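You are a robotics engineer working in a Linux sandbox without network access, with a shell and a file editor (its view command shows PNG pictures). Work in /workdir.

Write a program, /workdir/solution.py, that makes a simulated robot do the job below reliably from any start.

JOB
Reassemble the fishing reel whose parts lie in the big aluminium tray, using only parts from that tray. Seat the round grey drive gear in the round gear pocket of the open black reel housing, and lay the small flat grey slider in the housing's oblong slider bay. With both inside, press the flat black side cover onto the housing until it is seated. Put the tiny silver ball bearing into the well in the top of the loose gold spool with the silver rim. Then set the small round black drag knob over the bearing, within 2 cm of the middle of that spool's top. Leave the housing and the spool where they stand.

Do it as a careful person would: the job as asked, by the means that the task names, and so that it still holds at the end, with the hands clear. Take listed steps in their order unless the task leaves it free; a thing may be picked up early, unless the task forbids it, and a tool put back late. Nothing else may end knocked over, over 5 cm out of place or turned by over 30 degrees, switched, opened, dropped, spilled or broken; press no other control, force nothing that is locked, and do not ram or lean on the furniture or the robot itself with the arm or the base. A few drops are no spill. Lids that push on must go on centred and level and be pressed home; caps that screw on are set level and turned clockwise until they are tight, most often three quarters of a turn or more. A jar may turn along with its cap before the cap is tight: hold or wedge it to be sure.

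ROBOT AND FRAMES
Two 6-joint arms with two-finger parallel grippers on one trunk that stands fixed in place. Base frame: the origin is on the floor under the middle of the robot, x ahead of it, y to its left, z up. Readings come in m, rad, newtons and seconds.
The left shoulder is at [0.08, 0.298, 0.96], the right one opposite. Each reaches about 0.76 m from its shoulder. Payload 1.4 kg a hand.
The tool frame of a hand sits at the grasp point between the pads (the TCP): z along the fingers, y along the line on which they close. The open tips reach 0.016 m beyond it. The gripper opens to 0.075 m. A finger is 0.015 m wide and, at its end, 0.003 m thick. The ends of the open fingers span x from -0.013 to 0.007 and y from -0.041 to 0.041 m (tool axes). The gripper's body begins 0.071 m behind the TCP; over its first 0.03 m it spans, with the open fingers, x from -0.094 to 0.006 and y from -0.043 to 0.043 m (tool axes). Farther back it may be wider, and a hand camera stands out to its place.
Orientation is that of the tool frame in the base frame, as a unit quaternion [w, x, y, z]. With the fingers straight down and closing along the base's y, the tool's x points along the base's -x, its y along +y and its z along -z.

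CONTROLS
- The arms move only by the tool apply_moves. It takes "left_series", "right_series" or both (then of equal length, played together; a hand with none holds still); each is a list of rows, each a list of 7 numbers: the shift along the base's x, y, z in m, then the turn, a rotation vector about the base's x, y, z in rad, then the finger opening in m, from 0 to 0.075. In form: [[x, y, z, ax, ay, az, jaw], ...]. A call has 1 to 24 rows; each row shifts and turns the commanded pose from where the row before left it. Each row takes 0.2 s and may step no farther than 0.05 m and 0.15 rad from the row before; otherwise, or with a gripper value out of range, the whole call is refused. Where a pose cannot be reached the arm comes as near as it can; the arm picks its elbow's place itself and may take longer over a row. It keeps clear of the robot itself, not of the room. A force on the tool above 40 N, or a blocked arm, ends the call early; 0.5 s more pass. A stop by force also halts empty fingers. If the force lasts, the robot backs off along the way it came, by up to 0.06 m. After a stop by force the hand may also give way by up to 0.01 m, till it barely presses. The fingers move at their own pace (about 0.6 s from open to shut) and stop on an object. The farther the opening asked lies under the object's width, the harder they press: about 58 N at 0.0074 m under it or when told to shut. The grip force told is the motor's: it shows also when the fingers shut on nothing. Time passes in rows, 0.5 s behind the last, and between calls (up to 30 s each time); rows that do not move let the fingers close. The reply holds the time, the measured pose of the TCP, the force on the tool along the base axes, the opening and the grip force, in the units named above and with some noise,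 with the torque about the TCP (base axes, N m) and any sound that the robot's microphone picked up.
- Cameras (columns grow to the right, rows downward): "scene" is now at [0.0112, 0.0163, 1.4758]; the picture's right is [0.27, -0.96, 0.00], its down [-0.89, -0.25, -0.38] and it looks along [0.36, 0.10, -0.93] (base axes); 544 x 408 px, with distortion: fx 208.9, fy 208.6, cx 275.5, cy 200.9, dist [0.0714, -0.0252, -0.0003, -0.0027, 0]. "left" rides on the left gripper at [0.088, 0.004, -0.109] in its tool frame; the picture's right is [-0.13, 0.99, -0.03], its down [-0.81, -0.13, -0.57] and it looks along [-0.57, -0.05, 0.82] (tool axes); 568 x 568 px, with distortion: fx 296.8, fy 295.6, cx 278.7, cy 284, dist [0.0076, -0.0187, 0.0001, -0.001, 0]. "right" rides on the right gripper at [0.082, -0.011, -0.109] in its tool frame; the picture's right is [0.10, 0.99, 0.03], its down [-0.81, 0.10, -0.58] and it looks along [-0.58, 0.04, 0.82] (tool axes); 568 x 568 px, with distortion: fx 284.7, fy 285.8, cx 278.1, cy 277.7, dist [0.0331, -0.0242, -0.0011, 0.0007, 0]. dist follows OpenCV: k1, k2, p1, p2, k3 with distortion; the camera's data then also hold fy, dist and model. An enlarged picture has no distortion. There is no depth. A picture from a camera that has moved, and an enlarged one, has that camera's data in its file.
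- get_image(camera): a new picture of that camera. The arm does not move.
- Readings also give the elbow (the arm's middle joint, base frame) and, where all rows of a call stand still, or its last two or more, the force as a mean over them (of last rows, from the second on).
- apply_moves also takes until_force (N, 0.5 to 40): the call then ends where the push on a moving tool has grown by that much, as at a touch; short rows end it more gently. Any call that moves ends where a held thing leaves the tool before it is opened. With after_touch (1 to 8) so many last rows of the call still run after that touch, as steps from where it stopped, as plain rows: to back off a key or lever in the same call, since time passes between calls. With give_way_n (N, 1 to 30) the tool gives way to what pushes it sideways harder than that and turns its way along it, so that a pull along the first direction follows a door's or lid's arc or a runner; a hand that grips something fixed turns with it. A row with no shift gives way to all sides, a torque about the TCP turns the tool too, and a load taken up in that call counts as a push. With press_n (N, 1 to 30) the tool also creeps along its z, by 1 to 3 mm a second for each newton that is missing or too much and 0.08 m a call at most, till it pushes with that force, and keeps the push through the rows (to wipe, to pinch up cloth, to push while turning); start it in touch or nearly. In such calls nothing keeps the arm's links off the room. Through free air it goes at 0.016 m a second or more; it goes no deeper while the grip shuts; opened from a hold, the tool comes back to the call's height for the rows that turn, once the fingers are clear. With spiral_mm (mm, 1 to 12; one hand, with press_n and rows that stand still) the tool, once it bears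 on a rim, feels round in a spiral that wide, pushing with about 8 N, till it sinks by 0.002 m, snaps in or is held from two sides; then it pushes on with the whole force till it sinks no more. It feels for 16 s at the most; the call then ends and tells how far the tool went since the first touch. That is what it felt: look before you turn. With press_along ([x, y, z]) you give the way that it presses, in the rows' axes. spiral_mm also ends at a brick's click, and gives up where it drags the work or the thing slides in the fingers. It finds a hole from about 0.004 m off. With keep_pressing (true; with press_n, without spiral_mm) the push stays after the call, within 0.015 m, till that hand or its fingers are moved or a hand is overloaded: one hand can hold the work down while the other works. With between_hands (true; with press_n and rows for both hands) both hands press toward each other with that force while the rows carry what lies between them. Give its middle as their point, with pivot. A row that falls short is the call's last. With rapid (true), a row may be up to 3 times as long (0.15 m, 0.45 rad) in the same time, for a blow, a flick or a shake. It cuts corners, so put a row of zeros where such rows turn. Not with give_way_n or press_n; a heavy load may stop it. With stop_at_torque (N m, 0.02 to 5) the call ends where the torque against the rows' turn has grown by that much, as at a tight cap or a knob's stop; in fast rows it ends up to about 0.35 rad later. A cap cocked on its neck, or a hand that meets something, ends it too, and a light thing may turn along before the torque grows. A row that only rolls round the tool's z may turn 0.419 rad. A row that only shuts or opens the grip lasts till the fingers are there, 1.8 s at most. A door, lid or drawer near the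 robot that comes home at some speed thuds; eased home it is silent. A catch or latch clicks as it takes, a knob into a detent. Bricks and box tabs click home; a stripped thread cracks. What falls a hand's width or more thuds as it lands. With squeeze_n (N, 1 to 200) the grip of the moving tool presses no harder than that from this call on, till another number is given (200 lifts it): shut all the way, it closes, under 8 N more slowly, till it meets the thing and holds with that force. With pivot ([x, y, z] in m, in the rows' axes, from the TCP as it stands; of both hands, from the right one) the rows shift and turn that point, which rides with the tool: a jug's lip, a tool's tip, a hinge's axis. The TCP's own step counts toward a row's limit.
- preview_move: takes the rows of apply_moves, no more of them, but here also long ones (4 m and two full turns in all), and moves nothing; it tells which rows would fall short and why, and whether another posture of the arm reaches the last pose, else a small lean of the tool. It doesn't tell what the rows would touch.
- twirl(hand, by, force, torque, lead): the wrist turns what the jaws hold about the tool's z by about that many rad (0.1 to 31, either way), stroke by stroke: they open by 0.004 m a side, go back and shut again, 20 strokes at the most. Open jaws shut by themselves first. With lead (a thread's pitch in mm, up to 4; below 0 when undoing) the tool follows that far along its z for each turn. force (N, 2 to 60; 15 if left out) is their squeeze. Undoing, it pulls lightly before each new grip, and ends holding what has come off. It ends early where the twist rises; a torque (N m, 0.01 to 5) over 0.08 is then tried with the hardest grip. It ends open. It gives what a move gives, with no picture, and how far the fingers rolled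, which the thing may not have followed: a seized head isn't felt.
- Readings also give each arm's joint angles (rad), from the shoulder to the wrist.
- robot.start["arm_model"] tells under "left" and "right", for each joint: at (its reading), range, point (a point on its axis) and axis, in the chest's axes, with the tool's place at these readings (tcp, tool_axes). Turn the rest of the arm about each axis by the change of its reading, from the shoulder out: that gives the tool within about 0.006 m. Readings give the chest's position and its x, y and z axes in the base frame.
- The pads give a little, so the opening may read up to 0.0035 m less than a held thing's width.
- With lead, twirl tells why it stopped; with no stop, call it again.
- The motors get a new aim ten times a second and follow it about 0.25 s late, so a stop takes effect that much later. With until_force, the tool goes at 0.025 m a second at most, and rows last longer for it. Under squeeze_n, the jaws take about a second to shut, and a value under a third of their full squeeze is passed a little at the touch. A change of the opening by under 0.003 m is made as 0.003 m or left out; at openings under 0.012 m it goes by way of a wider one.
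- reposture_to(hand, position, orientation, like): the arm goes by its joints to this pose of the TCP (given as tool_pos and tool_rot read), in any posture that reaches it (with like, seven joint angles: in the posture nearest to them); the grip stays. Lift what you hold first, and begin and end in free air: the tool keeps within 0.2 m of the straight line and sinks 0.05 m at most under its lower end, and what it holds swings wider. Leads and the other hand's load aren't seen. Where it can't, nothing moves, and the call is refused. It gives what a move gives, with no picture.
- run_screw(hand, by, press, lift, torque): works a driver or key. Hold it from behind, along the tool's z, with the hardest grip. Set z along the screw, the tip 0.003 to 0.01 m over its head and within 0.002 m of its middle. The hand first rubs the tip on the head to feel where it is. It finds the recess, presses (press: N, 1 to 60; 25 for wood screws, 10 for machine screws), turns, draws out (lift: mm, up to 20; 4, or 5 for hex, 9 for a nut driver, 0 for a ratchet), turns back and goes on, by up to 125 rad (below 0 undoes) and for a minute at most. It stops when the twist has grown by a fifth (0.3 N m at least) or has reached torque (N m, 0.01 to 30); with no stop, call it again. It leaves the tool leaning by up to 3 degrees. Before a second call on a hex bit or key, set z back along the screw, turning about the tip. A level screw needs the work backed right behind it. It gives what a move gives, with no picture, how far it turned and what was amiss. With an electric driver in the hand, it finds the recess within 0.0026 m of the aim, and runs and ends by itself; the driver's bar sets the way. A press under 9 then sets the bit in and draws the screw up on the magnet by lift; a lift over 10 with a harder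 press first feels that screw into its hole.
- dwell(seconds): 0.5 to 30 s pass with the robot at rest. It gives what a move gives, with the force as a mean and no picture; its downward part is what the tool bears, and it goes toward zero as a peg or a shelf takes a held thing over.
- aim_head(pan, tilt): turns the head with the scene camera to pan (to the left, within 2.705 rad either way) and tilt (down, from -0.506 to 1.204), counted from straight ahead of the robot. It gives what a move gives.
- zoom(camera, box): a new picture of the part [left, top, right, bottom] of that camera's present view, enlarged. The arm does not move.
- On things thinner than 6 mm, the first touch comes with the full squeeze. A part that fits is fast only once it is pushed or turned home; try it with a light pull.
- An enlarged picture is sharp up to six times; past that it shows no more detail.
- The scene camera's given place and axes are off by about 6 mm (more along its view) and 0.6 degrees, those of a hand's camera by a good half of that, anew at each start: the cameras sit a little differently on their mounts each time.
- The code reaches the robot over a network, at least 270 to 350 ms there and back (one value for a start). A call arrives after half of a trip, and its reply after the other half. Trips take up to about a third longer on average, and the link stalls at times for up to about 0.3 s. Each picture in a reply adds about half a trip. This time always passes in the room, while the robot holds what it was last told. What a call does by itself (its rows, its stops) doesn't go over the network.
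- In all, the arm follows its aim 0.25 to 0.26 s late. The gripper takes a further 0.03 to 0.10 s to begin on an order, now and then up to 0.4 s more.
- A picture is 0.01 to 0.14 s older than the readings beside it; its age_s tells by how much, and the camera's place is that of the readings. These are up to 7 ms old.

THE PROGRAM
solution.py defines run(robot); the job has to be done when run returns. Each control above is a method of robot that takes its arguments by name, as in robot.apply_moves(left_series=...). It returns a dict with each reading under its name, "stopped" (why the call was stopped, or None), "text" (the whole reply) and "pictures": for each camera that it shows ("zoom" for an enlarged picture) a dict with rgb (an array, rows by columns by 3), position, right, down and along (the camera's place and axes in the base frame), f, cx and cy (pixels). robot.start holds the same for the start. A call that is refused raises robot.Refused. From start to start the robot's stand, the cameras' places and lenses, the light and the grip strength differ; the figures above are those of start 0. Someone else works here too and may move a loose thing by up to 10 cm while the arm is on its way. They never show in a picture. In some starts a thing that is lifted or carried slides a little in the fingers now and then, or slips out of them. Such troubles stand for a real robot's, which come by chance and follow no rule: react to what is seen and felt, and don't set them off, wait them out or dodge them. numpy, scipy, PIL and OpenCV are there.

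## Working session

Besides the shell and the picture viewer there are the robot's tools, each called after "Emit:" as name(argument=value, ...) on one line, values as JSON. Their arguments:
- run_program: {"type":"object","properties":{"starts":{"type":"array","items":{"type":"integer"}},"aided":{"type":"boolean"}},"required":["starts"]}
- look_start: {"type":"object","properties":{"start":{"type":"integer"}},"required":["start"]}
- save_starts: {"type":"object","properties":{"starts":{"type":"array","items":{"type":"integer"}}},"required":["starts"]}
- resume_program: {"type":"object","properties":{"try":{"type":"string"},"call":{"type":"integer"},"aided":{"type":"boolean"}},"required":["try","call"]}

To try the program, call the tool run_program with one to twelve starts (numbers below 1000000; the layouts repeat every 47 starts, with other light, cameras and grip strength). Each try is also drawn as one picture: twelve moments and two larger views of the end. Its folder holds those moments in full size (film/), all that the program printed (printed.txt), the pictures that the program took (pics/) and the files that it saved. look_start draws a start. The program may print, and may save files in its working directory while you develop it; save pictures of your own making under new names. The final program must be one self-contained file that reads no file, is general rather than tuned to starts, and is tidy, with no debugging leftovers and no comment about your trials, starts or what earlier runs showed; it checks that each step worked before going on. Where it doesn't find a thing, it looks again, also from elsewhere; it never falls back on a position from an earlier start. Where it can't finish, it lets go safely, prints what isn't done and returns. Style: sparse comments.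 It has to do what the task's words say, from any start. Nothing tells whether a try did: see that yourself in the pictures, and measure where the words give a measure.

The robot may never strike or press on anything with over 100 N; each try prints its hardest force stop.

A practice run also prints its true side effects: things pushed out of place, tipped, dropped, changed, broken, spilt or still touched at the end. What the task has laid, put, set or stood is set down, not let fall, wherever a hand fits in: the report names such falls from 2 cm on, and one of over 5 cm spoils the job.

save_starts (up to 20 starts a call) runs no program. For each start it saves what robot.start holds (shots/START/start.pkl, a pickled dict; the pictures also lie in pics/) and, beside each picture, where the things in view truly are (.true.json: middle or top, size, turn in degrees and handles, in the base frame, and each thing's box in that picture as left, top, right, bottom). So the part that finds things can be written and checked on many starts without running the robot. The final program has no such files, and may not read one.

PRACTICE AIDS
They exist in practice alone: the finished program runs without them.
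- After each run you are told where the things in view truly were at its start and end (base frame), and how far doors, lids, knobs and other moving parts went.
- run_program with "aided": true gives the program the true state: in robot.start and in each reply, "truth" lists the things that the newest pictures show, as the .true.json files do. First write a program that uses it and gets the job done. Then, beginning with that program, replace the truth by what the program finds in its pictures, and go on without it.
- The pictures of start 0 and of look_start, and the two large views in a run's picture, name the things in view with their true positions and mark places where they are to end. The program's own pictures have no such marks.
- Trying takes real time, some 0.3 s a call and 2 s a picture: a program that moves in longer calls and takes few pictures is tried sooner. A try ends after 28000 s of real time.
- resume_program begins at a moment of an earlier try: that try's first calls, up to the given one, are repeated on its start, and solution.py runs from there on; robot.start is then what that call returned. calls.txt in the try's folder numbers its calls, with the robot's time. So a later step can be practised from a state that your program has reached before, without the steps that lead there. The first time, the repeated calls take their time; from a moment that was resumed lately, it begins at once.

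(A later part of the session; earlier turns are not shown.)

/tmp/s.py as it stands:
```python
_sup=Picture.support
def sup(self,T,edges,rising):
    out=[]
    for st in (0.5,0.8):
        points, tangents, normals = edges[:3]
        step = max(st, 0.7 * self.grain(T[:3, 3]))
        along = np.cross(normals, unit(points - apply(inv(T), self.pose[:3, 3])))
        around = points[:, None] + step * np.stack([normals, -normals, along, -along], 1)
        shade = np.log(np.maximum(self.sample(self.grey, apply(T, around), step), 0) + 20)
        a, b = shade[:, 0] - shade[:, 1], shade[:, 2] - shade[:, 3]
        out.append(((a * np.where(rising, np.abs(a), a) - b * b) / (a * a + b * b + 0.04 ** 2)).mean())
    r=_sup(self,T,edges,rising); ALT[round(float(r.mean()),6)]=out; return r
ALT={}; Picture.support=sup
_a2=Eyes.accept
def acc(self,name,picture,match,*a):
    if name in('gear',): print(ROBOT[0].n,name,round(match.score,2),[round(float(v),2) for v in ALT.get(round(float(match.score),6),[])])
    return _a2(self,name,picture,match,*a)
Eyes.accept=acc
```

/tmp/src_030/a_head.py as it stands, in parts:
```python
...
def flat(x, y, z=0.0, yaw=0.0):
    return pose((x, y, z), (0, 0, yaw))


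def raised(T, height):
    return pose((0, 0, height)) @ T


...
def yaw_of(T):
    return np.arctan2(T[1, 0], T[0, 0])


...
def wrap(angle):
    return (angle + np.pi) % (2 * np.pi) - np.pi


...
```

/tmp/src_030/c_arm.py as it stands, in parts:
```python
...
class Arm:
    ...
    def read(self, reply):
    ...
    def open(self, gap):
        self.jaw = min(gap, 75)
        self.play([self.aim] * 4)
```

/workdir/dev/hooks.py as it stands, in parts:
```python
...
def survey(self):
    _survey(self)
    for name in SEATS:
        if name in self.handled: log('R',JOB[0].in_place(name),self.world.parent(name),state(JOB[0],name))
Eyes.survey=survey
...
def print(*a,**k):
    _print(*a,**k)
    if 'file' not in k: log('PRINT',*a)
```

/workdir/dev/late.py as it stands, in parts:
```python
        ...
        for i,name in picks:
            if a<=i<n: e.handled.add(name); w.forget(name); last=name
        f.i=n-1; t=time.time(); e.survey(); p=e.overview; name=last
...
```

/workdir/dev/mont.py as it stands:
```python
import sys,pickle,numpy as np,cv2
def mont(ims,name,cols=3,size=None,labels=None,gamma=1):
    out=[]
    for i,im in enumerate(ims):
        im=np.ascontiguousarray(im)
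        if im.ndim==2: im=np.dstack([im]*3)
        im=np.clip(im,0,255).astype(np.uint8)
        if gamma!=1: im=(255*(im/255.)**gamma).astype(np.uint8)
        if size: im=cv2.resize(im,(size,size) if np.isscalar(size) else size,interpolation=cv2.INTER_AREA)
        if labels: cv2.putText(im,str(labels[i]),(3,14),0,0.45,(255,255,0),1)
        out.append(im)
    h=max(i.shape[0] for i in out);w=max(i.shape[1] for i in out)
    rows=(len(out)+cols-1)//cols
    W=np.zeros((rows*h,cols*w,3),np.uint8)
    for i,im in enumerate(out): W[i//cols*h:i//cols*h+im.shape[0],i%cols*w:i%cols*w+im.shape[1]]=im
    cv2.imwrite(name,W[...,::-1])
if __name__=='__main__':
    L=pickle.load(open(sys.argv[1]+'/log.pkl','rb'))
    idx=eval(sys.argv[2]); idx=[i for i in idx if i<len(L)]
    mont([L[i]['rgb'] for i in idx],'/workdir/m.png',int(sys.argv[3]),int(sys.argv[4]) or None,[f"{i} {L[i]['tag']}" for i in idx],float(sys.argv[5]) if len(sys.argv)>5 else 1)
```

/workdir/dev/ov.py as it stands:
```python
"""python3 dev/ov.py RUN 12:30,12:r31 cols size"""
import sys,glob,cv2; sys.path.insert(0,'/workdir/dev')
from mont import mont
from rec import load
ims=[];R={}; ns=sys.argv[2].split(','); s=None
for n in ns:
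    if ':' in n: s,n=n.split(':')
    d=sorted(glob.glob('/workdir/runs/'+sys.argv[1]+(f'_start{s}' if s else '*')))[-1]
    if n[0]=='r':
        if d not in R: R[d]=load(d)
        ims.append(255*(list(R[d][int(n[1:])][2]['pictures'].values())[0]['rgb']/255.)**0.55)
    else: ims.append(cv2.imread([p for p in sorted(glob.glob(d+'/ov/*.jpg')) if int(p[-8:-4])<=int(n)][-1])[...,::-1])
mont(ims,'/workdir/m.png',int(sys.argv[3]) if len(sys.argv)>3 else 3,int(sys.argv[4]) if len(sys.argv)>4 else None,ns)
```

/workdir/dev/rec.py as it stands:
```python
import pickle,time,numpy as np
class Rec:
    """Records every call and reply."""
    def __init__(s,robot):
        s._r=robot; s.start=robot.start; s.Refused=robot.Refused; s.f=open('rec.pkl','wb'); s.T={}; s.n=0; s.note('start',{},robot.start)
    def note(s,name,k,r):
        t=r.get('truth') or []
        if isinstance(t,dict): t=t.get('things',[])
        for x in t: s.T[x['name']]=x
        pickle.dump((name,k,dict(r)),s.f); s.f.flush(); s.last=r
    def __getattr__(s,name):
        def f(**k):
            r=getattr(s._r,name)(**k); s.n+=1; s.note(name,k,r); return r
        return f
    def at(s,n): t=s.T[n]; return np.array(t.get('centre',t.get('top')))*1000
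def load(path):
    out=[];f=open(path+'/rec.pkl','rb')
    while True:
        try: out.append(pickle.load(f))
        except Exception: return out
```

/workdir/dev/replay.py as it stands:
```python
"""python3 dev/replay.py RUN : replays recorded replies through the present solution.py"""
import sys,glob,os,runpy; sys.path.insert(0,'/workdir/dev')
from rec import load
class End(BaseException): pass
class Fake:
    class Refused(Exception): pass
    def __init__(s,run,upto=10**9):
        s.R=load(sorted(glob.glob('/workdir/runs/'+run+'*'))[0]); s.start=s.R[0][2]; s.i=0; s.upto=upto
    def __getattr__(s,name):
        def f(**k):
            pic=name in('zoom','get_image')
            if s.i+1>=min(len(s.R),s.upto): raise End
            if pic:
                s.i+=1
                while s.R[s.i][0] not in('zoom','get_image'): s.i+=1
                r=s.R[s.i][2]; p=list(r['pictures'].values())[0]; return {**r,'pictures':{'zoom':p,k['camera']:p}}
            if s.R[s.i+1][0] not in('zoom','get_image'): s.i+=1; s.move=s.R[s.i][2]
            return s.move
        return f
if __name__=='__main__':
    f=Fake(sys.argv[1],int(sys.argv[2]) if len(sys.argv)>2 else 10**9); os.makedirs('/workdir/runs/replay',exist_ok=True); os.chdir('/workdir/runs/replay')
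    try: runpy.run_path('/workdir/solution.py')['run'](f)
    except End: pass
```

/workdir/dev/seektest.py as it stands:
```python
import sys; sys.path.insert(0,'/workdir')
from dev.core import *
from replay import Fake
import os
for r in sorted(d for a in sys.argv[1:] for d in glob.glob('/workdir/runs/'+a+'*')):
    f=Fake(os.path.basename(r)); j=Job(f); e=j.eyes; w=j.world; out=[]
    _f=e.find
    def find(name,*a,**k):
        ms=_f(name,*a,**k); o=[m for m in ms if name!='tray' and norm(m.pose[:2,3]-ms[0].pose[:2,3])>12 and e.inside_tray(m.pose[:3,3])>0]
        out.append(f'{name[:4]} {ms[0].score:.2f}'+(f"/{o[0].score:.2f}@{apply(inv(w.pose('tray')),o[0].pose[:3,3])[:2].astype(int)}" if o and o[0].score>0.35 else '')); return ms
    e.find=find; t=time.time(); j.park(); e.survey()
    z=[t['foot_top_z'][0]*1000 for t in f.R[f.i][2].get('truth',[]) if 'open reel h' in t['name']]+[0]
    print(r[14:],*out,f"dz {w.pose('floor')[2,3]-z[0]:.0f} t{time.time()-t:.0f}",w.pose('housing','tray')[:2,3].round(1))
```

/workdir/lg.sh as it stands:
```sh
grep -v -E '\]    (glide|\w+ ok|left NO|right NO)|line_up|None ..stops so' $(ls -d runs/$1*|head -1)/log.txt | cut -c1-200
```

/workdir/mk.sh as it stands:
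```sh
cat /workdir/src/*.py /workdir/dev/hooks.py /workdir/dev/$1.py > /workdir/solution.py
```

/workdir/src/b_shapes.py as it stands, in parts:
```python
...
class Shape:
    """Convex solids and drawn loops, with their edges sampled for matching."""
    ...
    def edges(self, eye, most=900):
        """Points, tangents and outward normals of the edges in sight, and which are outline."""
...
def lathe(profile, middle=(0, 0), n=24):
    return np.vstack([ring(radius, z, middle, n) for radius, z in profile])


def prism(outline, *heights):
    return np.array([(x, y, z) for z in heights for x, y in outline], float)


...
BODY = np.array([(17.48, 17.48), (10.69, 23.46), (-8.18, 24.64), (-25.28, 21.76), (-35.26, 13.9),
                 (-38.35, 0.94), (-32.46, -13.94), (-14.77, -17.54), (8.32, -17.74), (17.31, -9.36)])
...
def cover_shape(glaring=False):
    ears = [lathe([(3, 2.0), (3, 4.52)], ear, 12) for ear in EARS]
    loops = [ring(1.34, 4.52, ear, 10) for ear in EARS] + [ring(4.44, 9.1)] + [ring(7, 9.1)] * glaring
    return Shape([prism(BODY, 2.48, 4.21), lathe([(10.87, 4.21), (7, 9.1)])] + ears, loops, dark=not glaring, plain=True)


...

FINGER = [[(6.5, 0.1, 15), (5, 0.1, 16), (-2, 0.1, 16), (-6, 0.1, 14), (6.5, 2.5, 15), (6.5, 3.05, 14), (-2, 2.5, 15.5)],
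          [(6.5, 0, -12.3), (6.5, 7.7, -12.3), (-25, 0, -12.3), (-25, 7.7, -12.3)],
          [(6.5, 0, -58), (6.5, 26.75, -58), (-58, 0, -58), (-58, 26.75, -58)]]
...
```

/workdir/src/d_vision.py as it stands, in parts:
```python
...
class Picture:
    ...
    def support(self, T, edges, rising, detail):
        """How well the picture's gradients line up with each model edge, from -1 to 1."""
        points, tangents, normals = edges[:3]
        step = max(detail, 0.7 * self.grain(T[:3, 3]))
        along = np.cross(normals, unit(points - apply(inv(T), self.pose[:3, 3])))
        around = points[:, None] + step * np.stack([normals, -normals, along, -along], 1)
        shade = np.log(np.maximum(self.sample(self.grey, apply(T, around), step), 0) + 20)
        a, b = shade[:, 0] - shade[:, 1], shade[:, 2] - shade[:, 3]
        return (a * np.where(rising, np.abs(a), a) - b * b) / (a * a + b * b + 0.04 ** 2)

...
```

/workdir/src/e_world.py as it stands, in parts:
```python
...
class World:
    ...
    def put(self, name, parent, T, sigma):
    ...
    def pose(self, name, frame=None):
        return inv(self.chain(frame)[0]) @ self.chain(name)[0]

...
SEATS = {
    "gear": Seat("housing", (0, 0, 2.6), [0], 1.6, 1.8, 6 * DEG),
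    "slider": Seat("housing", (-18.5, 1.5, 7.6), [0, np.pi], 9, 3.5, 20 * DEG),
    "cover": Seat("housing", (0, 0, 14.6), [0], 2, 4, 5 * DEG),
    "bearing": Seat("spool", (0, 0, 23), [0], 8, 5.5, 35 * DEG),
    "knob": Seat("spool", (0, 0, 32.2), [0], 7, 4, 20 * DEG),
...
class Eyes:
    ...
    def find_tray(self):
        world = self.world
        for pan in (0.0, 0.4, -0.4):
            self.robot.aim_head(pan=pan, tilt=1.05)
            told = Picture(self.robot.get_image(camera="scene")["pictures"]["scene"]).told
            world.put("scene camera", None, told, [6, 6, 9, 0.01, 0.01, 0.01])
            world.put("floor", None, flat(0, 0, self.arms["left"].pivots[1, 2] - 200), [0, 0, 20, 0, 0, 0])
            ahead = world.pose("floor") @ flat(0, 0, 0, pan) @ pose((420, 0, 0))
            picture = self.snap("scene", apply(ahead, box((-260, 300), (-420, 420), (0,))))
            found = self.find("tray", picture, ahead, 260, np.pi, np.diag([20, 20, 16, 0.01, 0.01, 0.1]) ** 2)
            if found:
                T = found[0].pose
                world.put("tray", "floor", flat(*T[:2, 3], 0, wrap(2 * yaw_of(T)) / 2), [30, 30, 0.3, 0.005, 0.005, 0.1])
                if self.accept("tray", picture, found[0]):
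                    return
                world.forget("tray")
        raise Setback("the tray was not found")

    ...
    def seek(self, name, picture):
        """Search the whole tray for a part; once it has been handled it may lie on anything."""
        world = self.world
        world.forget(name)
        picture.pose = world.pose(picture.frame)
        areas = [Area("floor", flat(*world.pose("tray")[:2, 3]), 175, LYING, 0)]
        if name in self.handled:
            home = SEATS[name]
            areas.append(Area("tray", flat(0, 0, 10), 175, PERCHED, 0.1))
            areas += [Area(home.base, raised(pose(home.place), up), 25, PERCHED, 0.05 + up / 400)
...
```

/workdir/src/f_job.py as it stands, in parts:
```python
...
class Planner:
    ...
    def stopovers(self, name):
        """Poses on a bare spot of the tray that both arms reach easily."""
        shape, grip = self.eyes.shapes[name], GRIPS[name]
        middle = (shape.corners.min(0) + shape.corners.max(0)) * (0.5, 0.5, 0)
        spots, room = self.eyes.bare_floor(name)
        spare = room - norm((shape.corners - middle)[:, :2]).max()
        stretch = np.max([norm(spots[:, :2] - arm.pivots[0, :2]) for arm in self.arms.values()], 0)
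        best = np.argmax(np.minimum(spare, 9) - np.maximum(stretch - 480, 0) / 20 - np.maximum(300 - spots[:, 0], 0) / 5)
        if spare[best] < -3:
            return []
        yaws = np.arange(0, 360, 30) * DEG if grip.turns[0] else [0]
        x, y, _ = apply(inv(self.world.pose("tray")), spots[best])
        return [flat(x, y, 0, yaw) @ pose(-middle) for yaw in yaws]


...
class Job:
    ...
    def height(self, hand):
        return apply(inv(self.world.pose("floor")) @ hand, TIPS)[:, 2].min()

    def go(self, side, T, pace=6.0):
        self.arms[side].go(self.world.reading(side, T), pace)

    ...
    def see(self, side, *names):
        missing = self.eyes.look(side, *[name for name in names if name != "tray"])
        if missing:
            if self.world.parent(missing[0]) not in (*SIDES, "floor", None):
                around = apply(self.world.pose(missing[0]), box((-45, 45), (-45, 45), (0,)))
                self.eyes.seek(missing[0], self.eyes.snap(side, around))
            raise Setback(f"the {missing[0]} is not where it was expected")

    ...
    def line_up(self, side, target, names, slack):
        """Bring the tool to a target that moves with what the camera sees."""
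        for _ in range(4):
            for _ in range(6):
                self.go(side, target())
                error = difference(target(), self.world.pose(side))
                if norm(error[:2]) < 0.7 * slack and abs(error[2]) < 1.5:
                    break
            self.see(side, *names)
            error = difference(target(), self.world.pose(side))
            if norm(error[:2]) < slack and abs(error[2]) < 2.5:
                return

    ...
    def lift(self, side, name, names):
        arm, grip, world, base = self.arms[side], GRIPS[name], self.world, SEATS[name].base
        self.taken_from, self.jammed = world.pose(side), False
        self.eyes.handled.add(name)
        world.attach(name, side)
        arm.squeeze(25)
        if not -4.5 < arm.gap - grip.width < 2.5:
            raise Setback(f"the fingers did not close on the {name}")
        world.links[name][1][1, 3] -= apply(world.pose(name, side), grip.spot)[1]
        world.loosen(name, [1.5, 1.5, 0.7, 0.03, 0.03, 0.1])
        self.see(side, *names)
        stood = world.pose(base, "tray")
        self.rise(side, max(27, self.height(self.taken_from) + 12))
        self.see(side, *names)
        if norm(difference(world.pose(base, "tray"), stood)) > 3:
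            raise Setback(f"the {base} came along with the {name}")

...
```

```bash
cd /workdir && sh lg.sh 032_start22 | grep -n -B14 -A10 PRINT | cut -c1-190 | head -80
```

```text
23-[51]   plan 6.8 right housing [-18.5   1.5] [ 32.   31.3 -28.3]
24-[51] pick slider t=298
25-[51] bring right t=298
26-[55] S spot in tool [30.  -1.7 59.9] tips 55.3 gap 25.5
27-[57] S spot in tool [15.8 -0.5 35.7] tips 27.2 gap 25.5
28-[59] S spot in tool [ 6.2 -0.7 21.8] tips 10.4 gap 25.5
29-[61] S spot in tool [ 1.7 -0.2 15. ] tips 2.2 gap 25.5
30-[63] S spot in tool [ 0.3  0.4 14.9] tips 1.5 gap 19.2
31-[65] S spot in tool [ 0.3  0.4 14.8] tips 1.4 gap 19.2
32-[65] place slider t=349
33-[67] S slider at [-21.7   1.6  24.5] mid [-21.3   1.1  28.7] yaw 179.9 tilt 0.8 | true mid [-21.1   0.9  28.6] yaw -180 tilt 1 base [472.   28.  768.4] -119.0
34-[70]    slider NO sc 0.04 sh 0.46 d [-0.1  0.3 -0.3 -0.8  0.   0.1]
35-[70]    slider NO sc 0.33 sh 0.66 d [ -3.4   4.4  -1.4   3.9   6.1 -17.7]
36-[70] S slider at [-18.2   1.   19. ] mid [-17.9   0.6  23.1] yaw 179.9 tilt 0.3 | true mid [-16.2   2.4  20.6] yaw 177 tilt 5 base [472.   28.  768.4] -119.0
37:[70] PRINT Setback: the slider is not where it was expected.
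38-[70] let_go t=370
39-[82] advance t=453
40-[83] R True housing gear at [ 0.8 -0.   3.6] mid [ 0.9 -0.  12. ] yaw 156.6 tilt 0.6 | true mid [ 0.9  0.5 11.6] yaw 2 tilt 0 base [472.   28.  768.4] -119.0
41-[83] R False floor slider at [41.5 44.3  0.1] mid [42.  44.3  4.2] yaw -118.3 tilt 0.1 | true mid [41.5 44.7  4.6] yaw -119 tilt 0 base [472.   28.  768.4] -119.0
42-[83] plan slider t=464
43-[83]   plan 6.7 right housing [-18.5   1.5] [ 32.   33.3 -28.4]
44-[83] pick slider t=469
45-[83] bring right t=469
46-[87] S spot in tool [31.4 -0.3 61.3] tips 57.2 gap 25.2
47-[89] S spot in tool [13.6  0.1 35.6] tips 26.0 gap 25.2
--
96-[172] R True housing cover at [-0.1  0.1 14.9] mid [-10.8   3.   20.5] yaw -0.2 tilt 0.3 | true mid [-10.3   2.4  20.6] yaw 0 tilt 0 base [470.   27.  768.4] -118.0
97-[172] plan bearing t=912
98-[172]   plan 0.0 right spool [0. 0.] [ 8.  48.7 57.2]
99-[172] pick bearing t=916
100-[172] bring right t=916
101-[176] S spot in tool [ 6.2 -0.8 67.4] tips 53.8 gap 20.4
102-[178] S spot in tool [ 4.  -0.4 38. ] tips 24.5 gap 20.4
103-[180] S spot in tool [ 2.   0.3 19. ] tips 5.3 gap 20.4
104-[186] S spot in tool [ 1.5  0.4 15. ] tips 1.3 gap 20.4
105-[188] S spot in tool [ 1.6  0.1 15.1] tips 1.3 gap 9.6
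106-[190] S spot in tool [ 1.6  0.1 15.1] tips 1.3 gap 9.6
107-[190] place bearing t=1115
108-[193] S bearing at [-0.5  1.3 43. ] mid [-0.5  1.3 45. ] yaw 5.8 tilt 0.3 | true mid [ 0.   0.  45.1] yaw 170 tilt 1 base [316.   93.  768.9] -92.0
109-[196] S bearing at [-0.1 -0.6 32. ] mid [-0.1 -0.6 34. ] yaw 5.7 tilt 0.1 | true mid [ 0.  -2.  34.1] yaw 170 tilt 0 base [316.   93.  768.9] -92.0
110:[200] PRINT Setback: the fingers are stuck in the spool.
111-[200] let_go t=1154
112-[209] advance t=1204
113-[210] R True housing gear at [ 0.8 -0.1  3.6] mid [ 0.9 -0.1 12. ] yaw 156.6 tilt 0.6 | true mid [ 0.   0.  11.6] yaw 1 tilt 0 base [470.   27.  768.4] -118.0
114-[210] R True housing slider at [-18.9   2.3   8.1] mid [-18.6   1.8  12.2] yaw 179.4 tilt 2.2 | true mid [-18.9   3.6  12.6] yaw -177 tilt 0 base [470.   27.  768.4] -118.0
115-[210] R True housing cover at [-0.1  0.1 14.9] mid [-10.9   3.   20.5] yaw -0.1 tilt 0.3 | true mid [-10.3   2.4  20.6] yaw 0 tilt 0 base [470.   27.  768.4] -118.0
116-[210] R False floor bearing at [ -18.4 -123.2   -0.8] mid [ -18.4 -123.2    1.2] yaw -1.0 tilt 0.7 | true mid [ -16.  -124.     2.1] yaw 161 tilt 0 base [316.   93.  768.9] -92.0
117-[210] plan bearing t=1209
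118-[210]   plan 0.0 right spool [0. 0.] [ 8.  48.7 57.2]
119-[210] pick bearing t=1212
120-[210] bring right t=1212
--
144-[250] S spot in tool [ 1.6 -0.3 13.7] tips -0.2 gap 33.3
145-[252] S spot in tool [ 1.6  0.1 13.6] tips -0.3 gap 24.8
146-[254] S spot in tool [ 1.6  0.1 13.6] tips -0.3 gap 24.8
147-[254] place knob t=1549
148-[257] S knob at [ 0.9 -1.9 45.4] mid [ 0.8 -1.8 50.4] yaw 7.8 tilt 0.6 | true mid [ 1.  -1.  49.1] yaw 102 tilt 1 base [316.   92.  768.9] -92.0
149-[260] S knob at [-0.7  0.2 40.2] mid [-0.7  0.2 45.2] yaw 7.9 tilt 0.3 | true mid [ 0.   0.  43.1] yaw 102 tilt 1 base [316.   92.  768.9] -92.0
150-[261] release knob t=1577
151-[264] S knob at [ 1.2  0.3 33.1] mid [ 1.1  0.3 38.1] yaw 8.6 tilt 0.3 | true mid [ 2.   0.  37.1] yaw 102 tilt 0 base [316.   93.  768.9] -92.0
152-[264] advance t=1604
153-[268] R True housing gear at [ 0.8 -0.1  3.6] mid [ 0.9 -0.1 12. ] yaw 156.6 tilt 0.6 | true mid [ 0.   0.  11.6] yaw 1 tilt 0 base [470.   27.  768.4] -118.0
154-[268] R True housing slider at [-18.8   2.3   8.1] mid [-18.6   1.8  12.2] yaw 179.4 tilt 2.2 | true mid [-18.9   3.6  12.6] yaw -177 tilt 0 base [470.   27.  768.4] -118.0
155-[268] R True housing cover at [-0.2  0.1 15. ] mid [-10.9   3.   20.5] yaw -0.0 tilt 0.3 | true mid [-10.3   2.4  20.6] yaw 0 tilt 0 base [470.   27.  768.4] -118.0
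156-[268] R True spool bearing at [ 0.1 -0.  21.7] mid [ 0.3  0.3 23.7] yaw 6.9 tilt 9.9 | true mid [ 1.   0.  25.1] yaw 169 tilt 0 base [316.   93.  768.9] -92.0
157-[268] R True spool knob at [ 1.1  0.3 33.2] mid [ 1.   0.3 38.2] yaw 8.7 tilt 0.4 | true mid [ 2.   0.  37.1] yaw 102 tilt 0 base [316.   93.  768.9] -92.0
158:[268] PRINT The reel is assembled.
159-[268] END t=1613
```

```bash
cd /workdir && for d in runs/032*; do echo $d; grep -E 'S slider|R .* slider' $d/log.txt | awk '/S slider/{a=b;b=$0} /R .* slider/{c=$0} END{print a; print b; print c}' | sed -E 's/slider at \[[^]]*\]//; s/base.*//; s/ +/ /g'; done; sed -n '/^\[65\] place/,/^\[72\]/p;/^\[193\] S/,/^\[202\]/p' runs/032_start22/log.txt | cut -c1-150; python3 dev/ov.py 032 22:67,22:69,22:70,22:196 4 450
```

```text
runs/032_start13
[76] S mid [-19.1 1.5 24.7] yaw 0.0 tilt 0.2 | true mid [-18.9 0.3 25.6] yaw 0 tilt 1 
[79] S mid [-19.6 1.7 11.6] yaw -4.9 tilt 2.0 | true mid [-18.9 0.3 12.6] yaw 0 tilt 0 
[190] R True housing mid [-19.6 1.6 11.7] yaw -4.6 tilt 1.8 | true mid [-19.4 0.8 12.6] yaw 0 tilt 0 
runs/032_start14
[70] S mid [-19.2 1.8 24.1] yaw 0.1 tilt 0.2 | true mid [-19.6 2.2 24.6] yaw 1 tilt 1 
[73] S mid [-19.4 2.2 11.6] yaw -2.8 tilt 2.2 | true mid [-19.6 2.2 12.6] yaw 1 tilt 0 
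[197] R True housing mid [-19.5 2.1 11.6] yaw -2.4 tilt 2.2 | true mid [-19.6 2.6 12.6] yaw 0 tilt 0 
runs/032_start15
[75] S mid [-18.4 1.4 22.9] yaw 179.9 tilt 0.1 | true mid [-18.4 0.4 23.6] yaw 179 tilt 1 
[78] S mid [-18.5 1.5 11.6] yaw -177.5 tilt 1.4 | true mid [-18.8 1.3 11.6] yaw -177 tilt 0 
[196] R True housing mid [-18.6 1.2 11.9] yaw -177.5 tilt 1.4 | true mid [-19.2 2.5 11.6] yaw -178 tilt 0 
runs/032_start17
[69] S mid [-19.1 1.3 23.7] yaw -0.1 tilt 0.2 | true mid [-18.6 1.1 23.6] yaw 0 tilt 1 
[72] S mid [-19.1 2.1 12.3] yaw -3.6 tilt 2.1 | true mid [-18.3 2.4 11.6] yaw 0 tilt 0 
[185] R True housing mid [-19. 2.6 11.9] yaw -3.3 tilt 2.1 | true mid [-17.7 1.6 11.6] yaw 0 tilt 0 
runs/032_start18
[67] S mid [-18.2 1.9 24.2] yaw 179.8 tilt 0.2 | true mid [-18.7 1.4 23.6] yaw -179 tilt 1 
[70] S mid [-18.2 1.7 11.9] yaw 179.5 tilt 1.7 | true mid [-18.4 0.4 11.6] yaw -179 tilt 0 
[178] R True housing mid [-18.3 1.3 12.1] yaw 179.5 tilt 1.8 | true mid [-18.7 1.4 11.6] yaw -180 tilt 0 
runs/032_start19
[72] S mid [-19.2 1.9 24.2] yaw -0.5 tilt 0.2 | true mid [-19.4 1.2 24.6] yaw 0 tilt 1 
[75] S mid [-19.7 2.3 11.3] yaw -4.3 tilt 1.7 | true mid [-19.4 1.2 11.6] yaw 0 tilt 0 
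[188] R True housing mid [-19.8 1.9 11.7] yaw -4.2 tilt 1.7 | true mid [-19.3 1.9 11.6] yaw -1 tilt 0 
runs/032_start20
[65] S mid [-19.4 2.7 24. ] yaw 0.3 tilt 0.4 | true mid [-18.8 2. 23.6] yaw 0 tilt 0 
[68] S mid [-20.1 2.7 11.5] yaw -4.8 tilt 2.8 | true mid [-18.8 2. 11.6] yaw 0 tilt 0 
[181] R True housing mid [-20.1 2.4 11.7] yaw -4.2 tilt 2.7 | true mid [-19.2 1. 11.6] yaw 0 tilt 0 
runs/032_start22
[104] S mid [-18.6 1.8 23.3] yaw -180.0 tilt 0.3 | true mid [-18.5 2.3 23.6] yaw -179 tilt 0 
[107] S mid [-18.6 1.5 12.3] yaw 179.3 tilt 2.2 | true mid [-18.5 2.3 12.6] yaw -179 tilt 0 
[268] R True housing mid [-18.6 1.8 12.2] yaw 179.4 tilt 2.2 | true mid [-18.9 3.6 12.6] yaw -177 tilt 0 
runs/032_start23
[67] S mid [-19.1 1.6 22.8] yaw 179.9 tilt 0.2 | true mid [-18.9 3.2 21.6] yaw -180 tilt 0 
[70] S mid [-19.2 1.8 12.7] yaw 179.5 tilt 1.5 | true mid [-18.9 3.2 11.6] yaw -179 tilt 0 
[178] R True housing mid [-19.1 2.3 12.3] yaw 179.7 tilt 1.6 | true mid [-19.3 1.9 11.6] yaw -179 tilt 0 
runs/032_start24
[65] S mid [-18.3 1.1 21.4] yaw 179.9 tilt 0.6 | true mid [-18.5 3.6 19.6] yaw -179 tilt 1 
[68] S mid [-18.2 2.8 13.4] yaw -179.0 tilt 1.2 | true mid [-18.5 3.6 11.6] yaw -179 tilt 0 
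[177] R True housing mid [-18.1 3.7 12.6] yaw -178.9 tilt 1.4 | true mid [-17.7 3.7 11.6] yaw -178 tilt 0 
runs/032_start25
[69] S mid [-19.1 0.9 22.7] yaw -180.0 tilt 0.2 | true mid [-19.9 2.4 21.6] yaw 179 tilt 1 
[72] S mid [-19.1 2.3 12.5] yaw 179.2 tilt 0.8 | true mid [-19.9 2.4 11.6] yaw 179 tilt 0 
[178] R True housing mid [-19.1 2.7 12.2] yaw 179.4 tilt 1.0 | true mid [-19.8 2.7 11.6] yaw 177 tilt 0 
runs/032_start27
[72] S mid [-19.1 2.7 23. ] yaw -0.0 tilt 0.3 | true mid [-19.4 1.2 23.6] yaw 0 tilt 0 
[75] S mid [-19.5 2.6 11.6] yaw -4.0 tilt 2.3 | true mid [-18.5 1.7 11.6] yaw 0 tilt 0 
[212] R True housing mid [-19.4 2.1 11.8] yaw -3.4 tilt 2.1 | true mid [-15.9 6. 11.6] yaw -3 tilt 0 
[65] place slider t=349
[66]    glide [-10.3  93.4   1.8] err [ 0.1  1.1 -0.4] F [-4.3 -6.7 -0.1] gap 19.2
[67]    right ok sc 0.59 sh 0.35 d [-0.1 -0.1 -0.   0.1  0.1  0.1]
[67]    knob ok sc 0.89 sh 0.47 d [-1.2 -1.   1.3 -0.   0.2 -0.2]
[67]    housing ok sc 0.82 sh 0.89 d [-0.6 -0.6  1.2 -0.   0.4  0.2]
[67]    slider ok sc 0.56 sh 0.70 d [ 0.1 -0.2 -0.3 -0.3 -0.3  0.1]
[67] S slider at [-21.7   1.6  24.5] mid [-21.3   1.1  28.7] yaw 179.9 tilt 0.8 | true mid [-21.1   0.9  28.6] yaw -180 tilt 1 base [472.   28.  768.4
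[67] line_up right 1.5 t=357
[68]    glide [-1.5 -2.6 -5.9] err [-0.2 -0.2 -3.1] F [-3.5 -3.5  0.5] gap 16.6
[69]    glide [0.4 0.3 3. ] err [-0.4 -0.1  1. ] F [ 2.5  1.9 -0.7] gap 16.6
[70]    right ok sc 0.72 sh 0.39 d [ 0.  -0.1 -0.  -0.1  0.2 -0.1]
[70]    knob ok sc 0.90 sh 0.50 d [ 0.2 -0.5  0.3  0.1  0.  -0. ]
[70]    housing ok sc 0.80 sh 0.90 d [-0.4 -0.2  0.5  0.   0.2  0.1]
[70]    slider NO sc 0.04 sh 0.46 d [-0.1  0.3 -0.3 -0.8  0.   0.1]
[70]    slider NO sc 0.33 sh 0.66 d [ -3.4   4.4  -1.4   3.9   6.1 -17.7]
[70] S slider at [-18.2   1.   19. ] mid [-17.9   0.6  23.1] yaw 179.9 tilt 0.3 | true mid [-16.2   2.4  20.6] yaw 177 tilt 5 base [472.   28.  768.4]
[70] PRINT Setback: the slider is not where it was expected.
[70] let_go t=370
[72]    glide [-0.  -0.1  7.9] err [3.  1.9 7.6] F [2.2 3.3 0. ] gap 16.6
[193] S bearing at [-0.5  1.3 43. ] mid [-0.5  1.3 45. ] yaw 5.8 tilt 0.3 | true mid [ 0.   0.  45.1] yaw 170 tilt 1 base [316.   93.  768.9] -92.0
[193] line_up right 1.5 t=1128
[194]    glide [ 2.7 -2.9 -8.8] err [1.4 0.6 2.5] F [1.3 3.6 1.1] gap 9.6
[195]    glide [-3.6  0.7 -2.6] err [ 0.1 -0.3 -1.4] F [1.3 3.3 0.1] gap 9.6
[196]    right ok sc 0.69 sh 0.36 d [ 0.1  0.   0.  -0.1 -0.2 -0.3]
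[196]    spool ok sc 0.80 sh 0.87 d [-0.3 -0.6  1.6 -0.3 -0.1  0.2]
[196]    bearing ok sc 0.90 sh 0.67 d [-0.1 -0.1  0.3  0.2 -0.1 -0. ]
[196] S bearing at [-0.1 -0.6 32. ] mid [-0.1 -0.6 34. ] yaw 5.7 tilt 0.1 | true mid [ 0.  -2.  34.1] yaw 170 tilt 0 base [316.   93.  768.9] -92.0
[197]    glide [-0.  -0.1  2.4] err [ 0.3 -0.9 -2.4] F [ 1.1  1.1 -0.8] gap 9.6
[198]    glide [-0.  -0.1  2.4] err [ 0.2 -0.2 -2.4] F [ 0.7  2.1 -1.7] gap 9.6
[199]    glide [-0.  -0.1  2.4] err [ 0.2 -0.1 -2.4] F [ 1.6  2.3 -1. ] gap 9.6
[200]    glide [-0.  -0.1  2.4] err [ 0.1  0.1 -2.4] F [ 1.6  3.2 -0.9] gap 9.6
[200] PRINT Setback: the fingers are stuck in the spool.
[200] let_go t=1154
[202]    glide [-0.1 -0.1  9.8] err [-0.1 -1.1 -3.3] F [ 0.6  0.9 -1.5] gap 9.6
```

View /workdir/m.png

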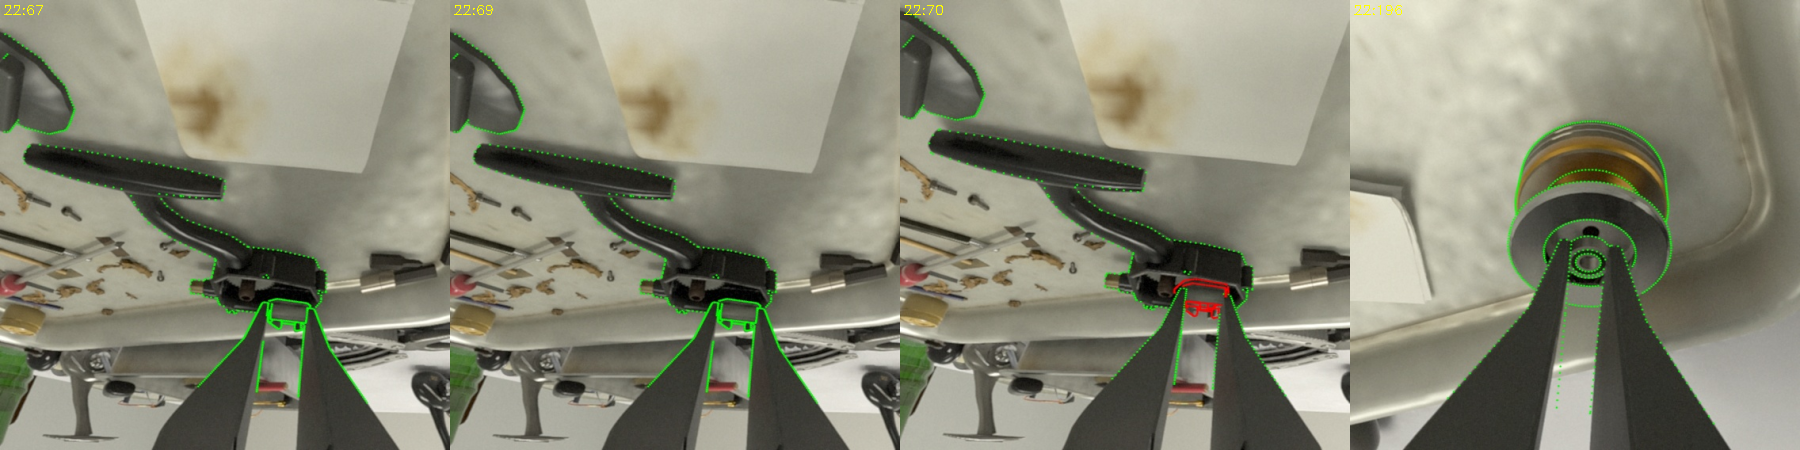

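```bash
cd /workdir && for d in runs/032*; do echo $d $(sed -n '/place cover/,/release cover/p' $d/log.txt | grep -c line_up) $(sed -n '/place gear/,/release gear/p' $d/log.txt | grep -c line_up); done; sed -n '/place cover/,/press_cover/p' runs/032_start27/log.txt | grep -E 'S cover|glide|line_up|release|R ' | sed -E 's/cover at \[[^]]*\]//; s/ +/ /g; s/gap.*//' | cut -c1-150
```

```text
runs/032_start13 1 2
runs/032_start14 1 2
runs/032_start15 2 2
runs/032_start17 1 2
runs/032_start18 1 2
runs/032_start19 1 2
runs/032_start20 1 2
runs/032_start22 1 2
runs/032_start23 1 2
runs/032_start24 1 2
runs/032_start25 1 2
runs/032_start27 3 2
[94] glide [163.6 12.5 0.7] err [-0.3 0.5 -0.5] F [-6. 3.2 -0.7] 
[95] S mid [-9.8 5.4 33.3] yaw 0.4 tilt 0.7 | true mid [-9.4 6. 31.6] yaw 0 tilt 1 base [475. 13. 771.4] -121.0
[95] line_up left 1 t=528
[96] glide [-1.3 2.5 -3.7] err [-5.5 2.4 -6. ] F [-3.4 2.1 0.5] 
[97] glide [ 5.2 -3. 6. ] err [ 5.1 -3.5 5.1] F [ 3.9 -4.1 -0.6] 
[98] glide [-5.1 3.4 -5.1] err [-2.7 1.7 -3.8] F [ 1.2 -0.8 -0.5] 
[99] glide [ 2.6 -1.8 3.9] err [ 1.3 -0.6 1.9] F [-2.2 1. -1.5] 
[100] glide [-1.2 0.7 -1.9] err [-0.1 -0.5 -2.5] F [ 4.6 -2.6 -0.8] 
[101] glide [-0. 0.2 2.5] err [-3. 1.8 -1.4] F [-2.1 2.4 -1.4] 
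[102] S mid [-10.7 -0.5 28.1] yaw 0.1 tilt 0.8 | true mid [-10.3 -0.3 26.6] yaw 0 tilt 1 base [475. 13. 771.4] -121.0
[103] glide [ 2.3 -2.2 1.6] err [-0.2 -0.6 -1.4] F [ 2.1 -0.9 -1.3] 
[104] S mid [-11.6 3.2 27.8] yaw 0.0 tilt 0.1 | true mid [-11.5 3.6 26.6] yaw 0 tilt 0 base [475. 13. 771.4] -121.0
[105] glide [-1.2 -1.3 -5.7] err [ 0.7 -1.3 0.2] F [-1.7 0.1 1.8] 
[106] S mid [-10. 4.8 22.9] yaw -0.1 tilt 0.4 | true mid [-9.8 4.6 22.6] yaw 0 tilt 0 base [475. 13. 771.4] -121.0
[107] glide [-0. 0. 7.] err [1. 0.6 1.2] F [ 5.9 -4.2 -0.6] 
[107] line_up left 1 t=587
[108] glide [-0.9 2.9 -1.5] err [ 1.2 -0.3 0.5] F [ 2.5 -2. -1.1] 
[109] glide [-2.1 -1.1 -0.5] err [ 0.4 -0.4 0.8] F [ 2.8 -1.5 -1.5] 
[110] S mid [-11.2 2.1 29.8] yaw 0.7 tilt 0.4 | true mid [-11.9 2. 29.6] yaw 1 tilt 1 base [476. 12. 771.4] -122.0
[111] glide [ 0.3 -0.8 -7.6] err [ 0.5 -0.4 -0.6] F [-0.9 0.8 1.9] 
[112] S mid [-10.8 3.5 22. ] yaw -1.1 tilt 0.2 | true mid [-11. 2.7 21.6] yaw -1 tilt 0 base [477. 12. 771.4] -121.0
[113] glide [-0. 0. 7.] err [-0.4 1.5 -4.3] F [-0.5 2.4 -2.3] 
[113] line_up left 1 t=629
[114] glide [0.8 0.1 4.9] err [-0. 1. -1.4] F [ 3.2 -2.4 -1.3] 
[115] glide [ 0.2 -0.8 1.4] err [ 0.8 0.2 -1.3] F [ 1.4 -1.4 -1.2] 
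[116] S mid [-10.4 4. 28.4] yaw -0.4 tilt 0.2 | true mid [-10.6 4.3 27.6] yaw -1 tilt 0 base [476. 12. 771.4] -120.0
[117] glide [-1.4 -0.1 1.3] err [-3.9 1.4 -4. ] F [ 0.5 0.4 -1.5] 
[118] glide [ 3.5 -1.9 4. ] err [-1.8 1.3 -3.9] F [-0.2 0.6 -1.7] 
[119] glide [ 1.7 -1.5 3.9] err [-1.6 0.8 -2.7] F [ 1.3 -1. -2. ] 
[120] glide [ 1.4 -1. 2.7] err [-1.5 2. -5. ] F [ 3.3 -2.4 -0.3] 
[121] glide [ 2. -1.4 5. ] err [-1.1 1.1 -3.7] F [-2.4 2.4 -1.6] 
[122] glide [ 1.3 -0.9 3.7] err [-1.1 1.4 -3.1] F [-1.3 2.2 -1.4] 
[123] S mid [-11.2 1.2 26.4] yaw -0.2 tilt 0.3 | true mid [-11.3 1.6 25.6] yaw -1 tilt 0 base [476. 12. 771.4] -120.0
[124] glide [ 0.8 -1.7 3.3] err [ 0.7 -0.6 2.7] F [-5.4 4.1 -0.7] 
[125] glide [-0.9 0.3 -2.7] err [ 1. -0.6 2.2] F [ 3.1 -1.2 0.6] 
[126] glide [-1.1 0.5 -2.2] err [ 1.3 -0.3 2.1] F [ 2.4 -1.6 0.4] 
[127] glide [-1.2 0.5 -2.1] err [ 1.3 -0.3 2.1] F [-1.1 1.7 0.9] 
[128] glide [-1.2 0.5 -2.1] err [ 1.2 -0.5 2.1] F [-1.4 0.7 1. ] 
[129] glide [-1.2 0.5 -2.1] err [ 0.9 -0.9 2.1] F [ 0.9 -1.3 0. ] 
[130] S mid [-10.6 4.5 32.3] yaw 0.0 tilt 0.3 | true mid [-10.6 4.3 31.6] yaw 0 tilt 0 base [476. 12. 771.4] -120.0
[131] glide [-1. 1.3 -2.7] err [0.8 0.3 0.2] F [ 0.1 -0.7 0.1] 
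[132] S mid [-11. 3.5 29.8] yaw -0.3 tilt 0.1 | true mid [-10.9 2.9 28.6] yaw -1 tilt 0 base [476. 12. 771.4] -120.0
[133] glide [-1.1 -0.7 -7.6] err [-0.3 -1.7 -0.2] F [ 2.6 -0.9 1.8] 
[134] S mid [-10.6 3.3 21.9] yaw -0.3 tilt 0.2 | true mid [-10.9 2.9 21.6] yaw 0 tilt 0 base [477. 12. 771.4] -120.0
[134] release cover t=713
[136] glide [ 0. -0. 25.] err [-1. 0.9 -1.3] F [ 0.2 0.4 -2.5] 
[137] S mid [-11.1 3.3 21.5] yaw -1.2 tilt 0.3 | true mid [-11.8 2.6 21.6] yaw -1 tilt 0 base [476. 9. 771.4] -119.0
[138] glide [-0. 0. 29.4] err [-0.9 1.7 -1.7] F [ 0.5 0.1 -1.6] 
[141] R True housing gear at [0.7 0.1 3.4] mid [ 0.9 0.1 11.8] yaw 153.7 tilt 1.1 | true mid [-0.9 -0.5 11.6] yaw 120 tilt 0 base [476. 9. 771.4] -119
[141] R True housing slider at [-19. 1.7 7.6] mid [-19.4 2.1 11.8] yaw -3.4 tilt 2.1 | true mid [-15.9 6. 11.6] yaw -3 tilt 0 base [476. 9. 771.4] -11
[141] R True housing mid [-11.2 3. 21.8] yaw -1.2 tilt 0.3 | true mid [-11.8 2.6 21.6] yaw -1 tilt 0 base [476. 9. 771.4] -119.0
```

```bash
cd /workdir && cat dev/tr.py; python3 dev/tr.py 032_start27 132 138 'side cover,gear pocket,oscillation slider' left; for d in runs/032*; do echo $d $(grep -E '\] (S .*base|release|press_cover)' $d/log.txt | grep -v -E 'bearing|knob' | sed -E 's/.*base \[([0-9]+)\. +(-?[0-9]+)\..*/\1,\2/; s/.*\] (release [a-z]+|press_cover).*/|\1|/; s/release //' | uniq); done
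```

```text
"""python3 dev/tr.py RUN from to names side"""
import sys,glob; sys.path.insert(0,'/workdir/dev')
from rec import load
import numpy as np
R=load(sorted(glob.glob('/workdir/runs/'+sys.argv[1]))[-1]); s=sys.argv[5]
for i in range(int(sys.argv[2]),int(sys.argv[3])+1):
    n,k,r=R[i]
    if s+'_tool_pos' not in r: continue
    print(i,n[:5],len(k.get(s+'_series',[])),(np.array(r[s+'_tool_pos'])*1000).round(1),'gap',r[s+'_finger_gap'],r[s+'_grasp_force'],*[f"{t['name'][-6:]} {[round(v*1000) for v in t.get('centre',t.get('top'))]} y{t['yaw']:.0f} t{t.get('tilt')}" for t in r.get('truth',[]) if any(a in t['name'] for a in sys.argv[4].split(','))])
133 apply 7 [479.4  13.1 808.9] gap 0.055 21.0 pocket [477, 12, 774] y-120 tNone slider [491, 23, 783] y-122 t0  cover [485, 20, 793] y-120 t0
135 apply 4 [479.8  13.3 809.4] gap 0.0601 0.1 pocket [476, 9, 774] y-119 tNone slider [489, 20, 783] y-122 t0  cover [484, 18, 793] y-120 t0
136 apply 8 [478.8  14.2 833.1] gap 0.0601 0.0 pocket [476, 9, 774] y-119 tNone slider [489, 20, 783] y-122 t0  cover [484, 18, 793] y-120 t0
138 apply 8 [478.   15.9 860.6] gap 0.0601 0.1 pocket [476, 9, 774] y-119 tNone slider [489, 20, 783] y-122 t0  cover [484, 18, 793] y-120 t0
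runs/032_start13 513,-2 513,-3 |gear| 513,-3 |slider| 513,-3 512,-3 |cover| 512,-3 |press_cover| 512,-3 510,-4
runs/032_start14 491,88 490,88 |gear| 490,88 |slider| 490,88 |cover| 489,86 |press_cover| 489,86
runs/032_start15 474,83 473,83 |gear| 473,83 |slider| 473,83 474,83 475,83 |cover| 475,83 |press_cover| 475,83 474,83
runs/032_start17 481,16 479,15 |gear| 479,15 |slider| 479,15 |cover| 479,15 |press_cover| 479,15 480,15
runs/032_start18 496,85 495,84 |gear| 495,84 |slider| 495,84 |cover| 495,84 |press_cover| 495,84
runs/032_start19 519,42 518,40 |gear| 518,40 |slider| 518,40 518,41 |cover| 517,39 |press_cover| 517,39
runs/032_start20 468,111 467,110 |gear| 467,110 |slider| 467,110 468,109 |cover| 467,107 |press_cover| 467,107 467,108
runs/032_start22 473,29 472,28 |gear| 472,28 |slider| 472,28 472,29 |cover| 470,27 |press_cover| 470,27
runs/032_start23 497,24 494,23 |gear| 494,23 |slider| 494,23 |cover| 493,21 |press_cover| 493,21 494,20
runs/032_start24 518,108 517,107 |gear| 517,107 517,106 |slider| 517,106 518,106 |cover| 517,105 |press_cover| 517,105
runs/032_start25 480,76 480,75 |gear| 480,75 |slider| 480,75 481,75 |cover| 480,72 |press_cover| 480,72
runs/032_start27 477,14 475,13 |gear| 475,13 |slider| 475,13 476,12 477,12 476,12 477,12 |cover| 476,9 |press_cover| 476,9 476,10 476,9
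```

```bash
cd /workdir && python3 - <<'E'
from dev.ed import *
sub('f','''        for _ in range(4):
            if self.height(self.world.pose(side)) > top + 1.5:
                return
            self.go(side, raised(self.world.pose(side), 2.5))
''','''        for lift in (2.5, 3, 4, 5, 7, 9):
            if self.height(self.world.pose(side)) > top + 1.5:
                return
            self.go(side, raised(self.world.pose(side), lift))
''')
sub('f','''        if missing:
            if self.world.parent''','''        if missing:
            self.eyes.stirred |= set(missing) & set(SEATS)
            if self.world.parent''')
sub('f','self.eyes.handled','self.eyes.stirred')
sub('e','self.handled','self.stirred')
sub('e','once it has been handled it may','once it has been moved it may')
sub('dev/hooks.py','self.handled','self.stirred')
E
grep -ln handled dev/*.py src/*.py; sed -i 's/\.handled/.stirred/g' dev/late.py dev/seektest.py dev/t_drop.py; cat dev/t_drop.py
cat src/*.py > /tmp/s.py; python3 - <<'E'
import ast,re,collections
s=open('/tmp/s.py').read(); t=ast.parse(s)
names=set()
for n in ast.walk(t):
    if isinstance(n,(ast.FunctionDef,ast.ClassDef)): names.add(n.name)
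    elif isinstance(n,ast.Name) and isinstance(n.ctx,ast.Store): names.add(n.id)
    elif isinstance(n,ast.Attribute) and isinstance(n.ctx,ast.Store): names.add(n.attr)
    elif isinstance(n,ast.arg): names.add(n.arg)
for n in sorted(names):
    if len(re.findall(r'\b'+n+r'\b',s))<2: print('unused',n)
for f in ast.walk(t):
    if isinstance(f,ast.FunctionDef):
        st={n.id for n in ast.walk(f) if isinstance(n,ast.Name) and isinstance(n.ctx,ast.Store)}|{a.arg for a in f.args.args}
        ld={n.id for n in ast.walk(f) if isinstance(n,ast.Name) and isinstance(n.ctx,ast.Load)}
        if st-ld-{'_','self'}: print(f.name,st-ld-{'_','self'})
print([i+1 for i,l in enumerate(s.split('\n')) if len(l)>120])
E
```

```text
dev/late.py
_run=run
_carry=Job.carry; DROPS={}; RNG=[None]
def carry(self,side,name,T):
    if sys._getframe(1).f_code.co_name=='place' and name not in DROPS:
        rng=RNG[0]; u=DROPS[name]=min(1,rng.uniform(0.15,1.1)); H=self.world.pose(side)
        _carry(self,side,name,stepped(H,difference(T,H)*u)); arm=self.arms[side]
        arm.open(arm.gap+6); arm.squeeze(25); log('DROP',name,round(u,2),truths())
        raise Setback(f'DROPPED {name} {u:.2f}')
    _carry(self,side,name,T)
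Job.carry=carry
def run(robot):
    RNG[0]=np.random.default_rng(int(robot.start['pictures']['scene']['rgb'].sum()))
    ROBOT[0]=Rec(robot); _run(ROBOT[0]); log('END',f't={time.time()-T0:.0f}')
unused run
support {'tangents'}
[224, 252, 886, 1099]
```

```bash
cd /workdir && python3 - <<'E'
from dev.ed import *
sub('d','points, tangents, normals = edges[:3]\n','points, _, normals, _ = edges\n')
sub('b','''    return Shape([prism(BODY, 2.48, 4.21), lathe([(10.87, 4.21), (7, 9.1)])] + ears, loops, dark=not glaring, plain=True)
''','''    plate = [prism(BODY, 2.48, 4.21), lathe([(10.87, 4.21), (7, 9.1)])]
    return Shape(plate + ears, loops, dark=not glaring, plain=True)
''')
sub('b','(-6, 0.1, 14), (6.5, 2.5, 15), (6.5, 3.05, 14), (-2, 2.5, 15.5)],','(-6, 0.1, 14),\n           (6.5, 2.5, 15), (6.5, 3.05, 14), (-2, 2.5, 15.5)],')
sub('e','''                T = found[0].pose
                world.put("tray", "floor", flat(*T[:2, 3], 0, wrap(2 * yaw_of(T)) / 2), [30, 30, 0.3, 0.005, 0.005, 0.1])
''','''                T = flat(*found[0].pose[:2, 3], 0, wrap(2 * yaw_of(found[0].pose)) / 2)
                world.put("tray", "floor", T, [30, 30, 0.3, 0.005, 0.005, 0.1])
''')
sub('f','''        best = np.argmax(np.minimum(spare, 9) - np.maximum(stretch - 480, 0) / 20 - np.maximum(300 - spots[:, 0], 0) / 5)
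''','''        awkward = np.maximum(stretch - 480, 0) / 20 + np.maximum(300 - spots[:, 0], 0) / 5
        best = np.argmax(np.minimum(spare, 9) - awkward)
''')
E
sh mk.sh t_drop
```

```text
(no output)
```

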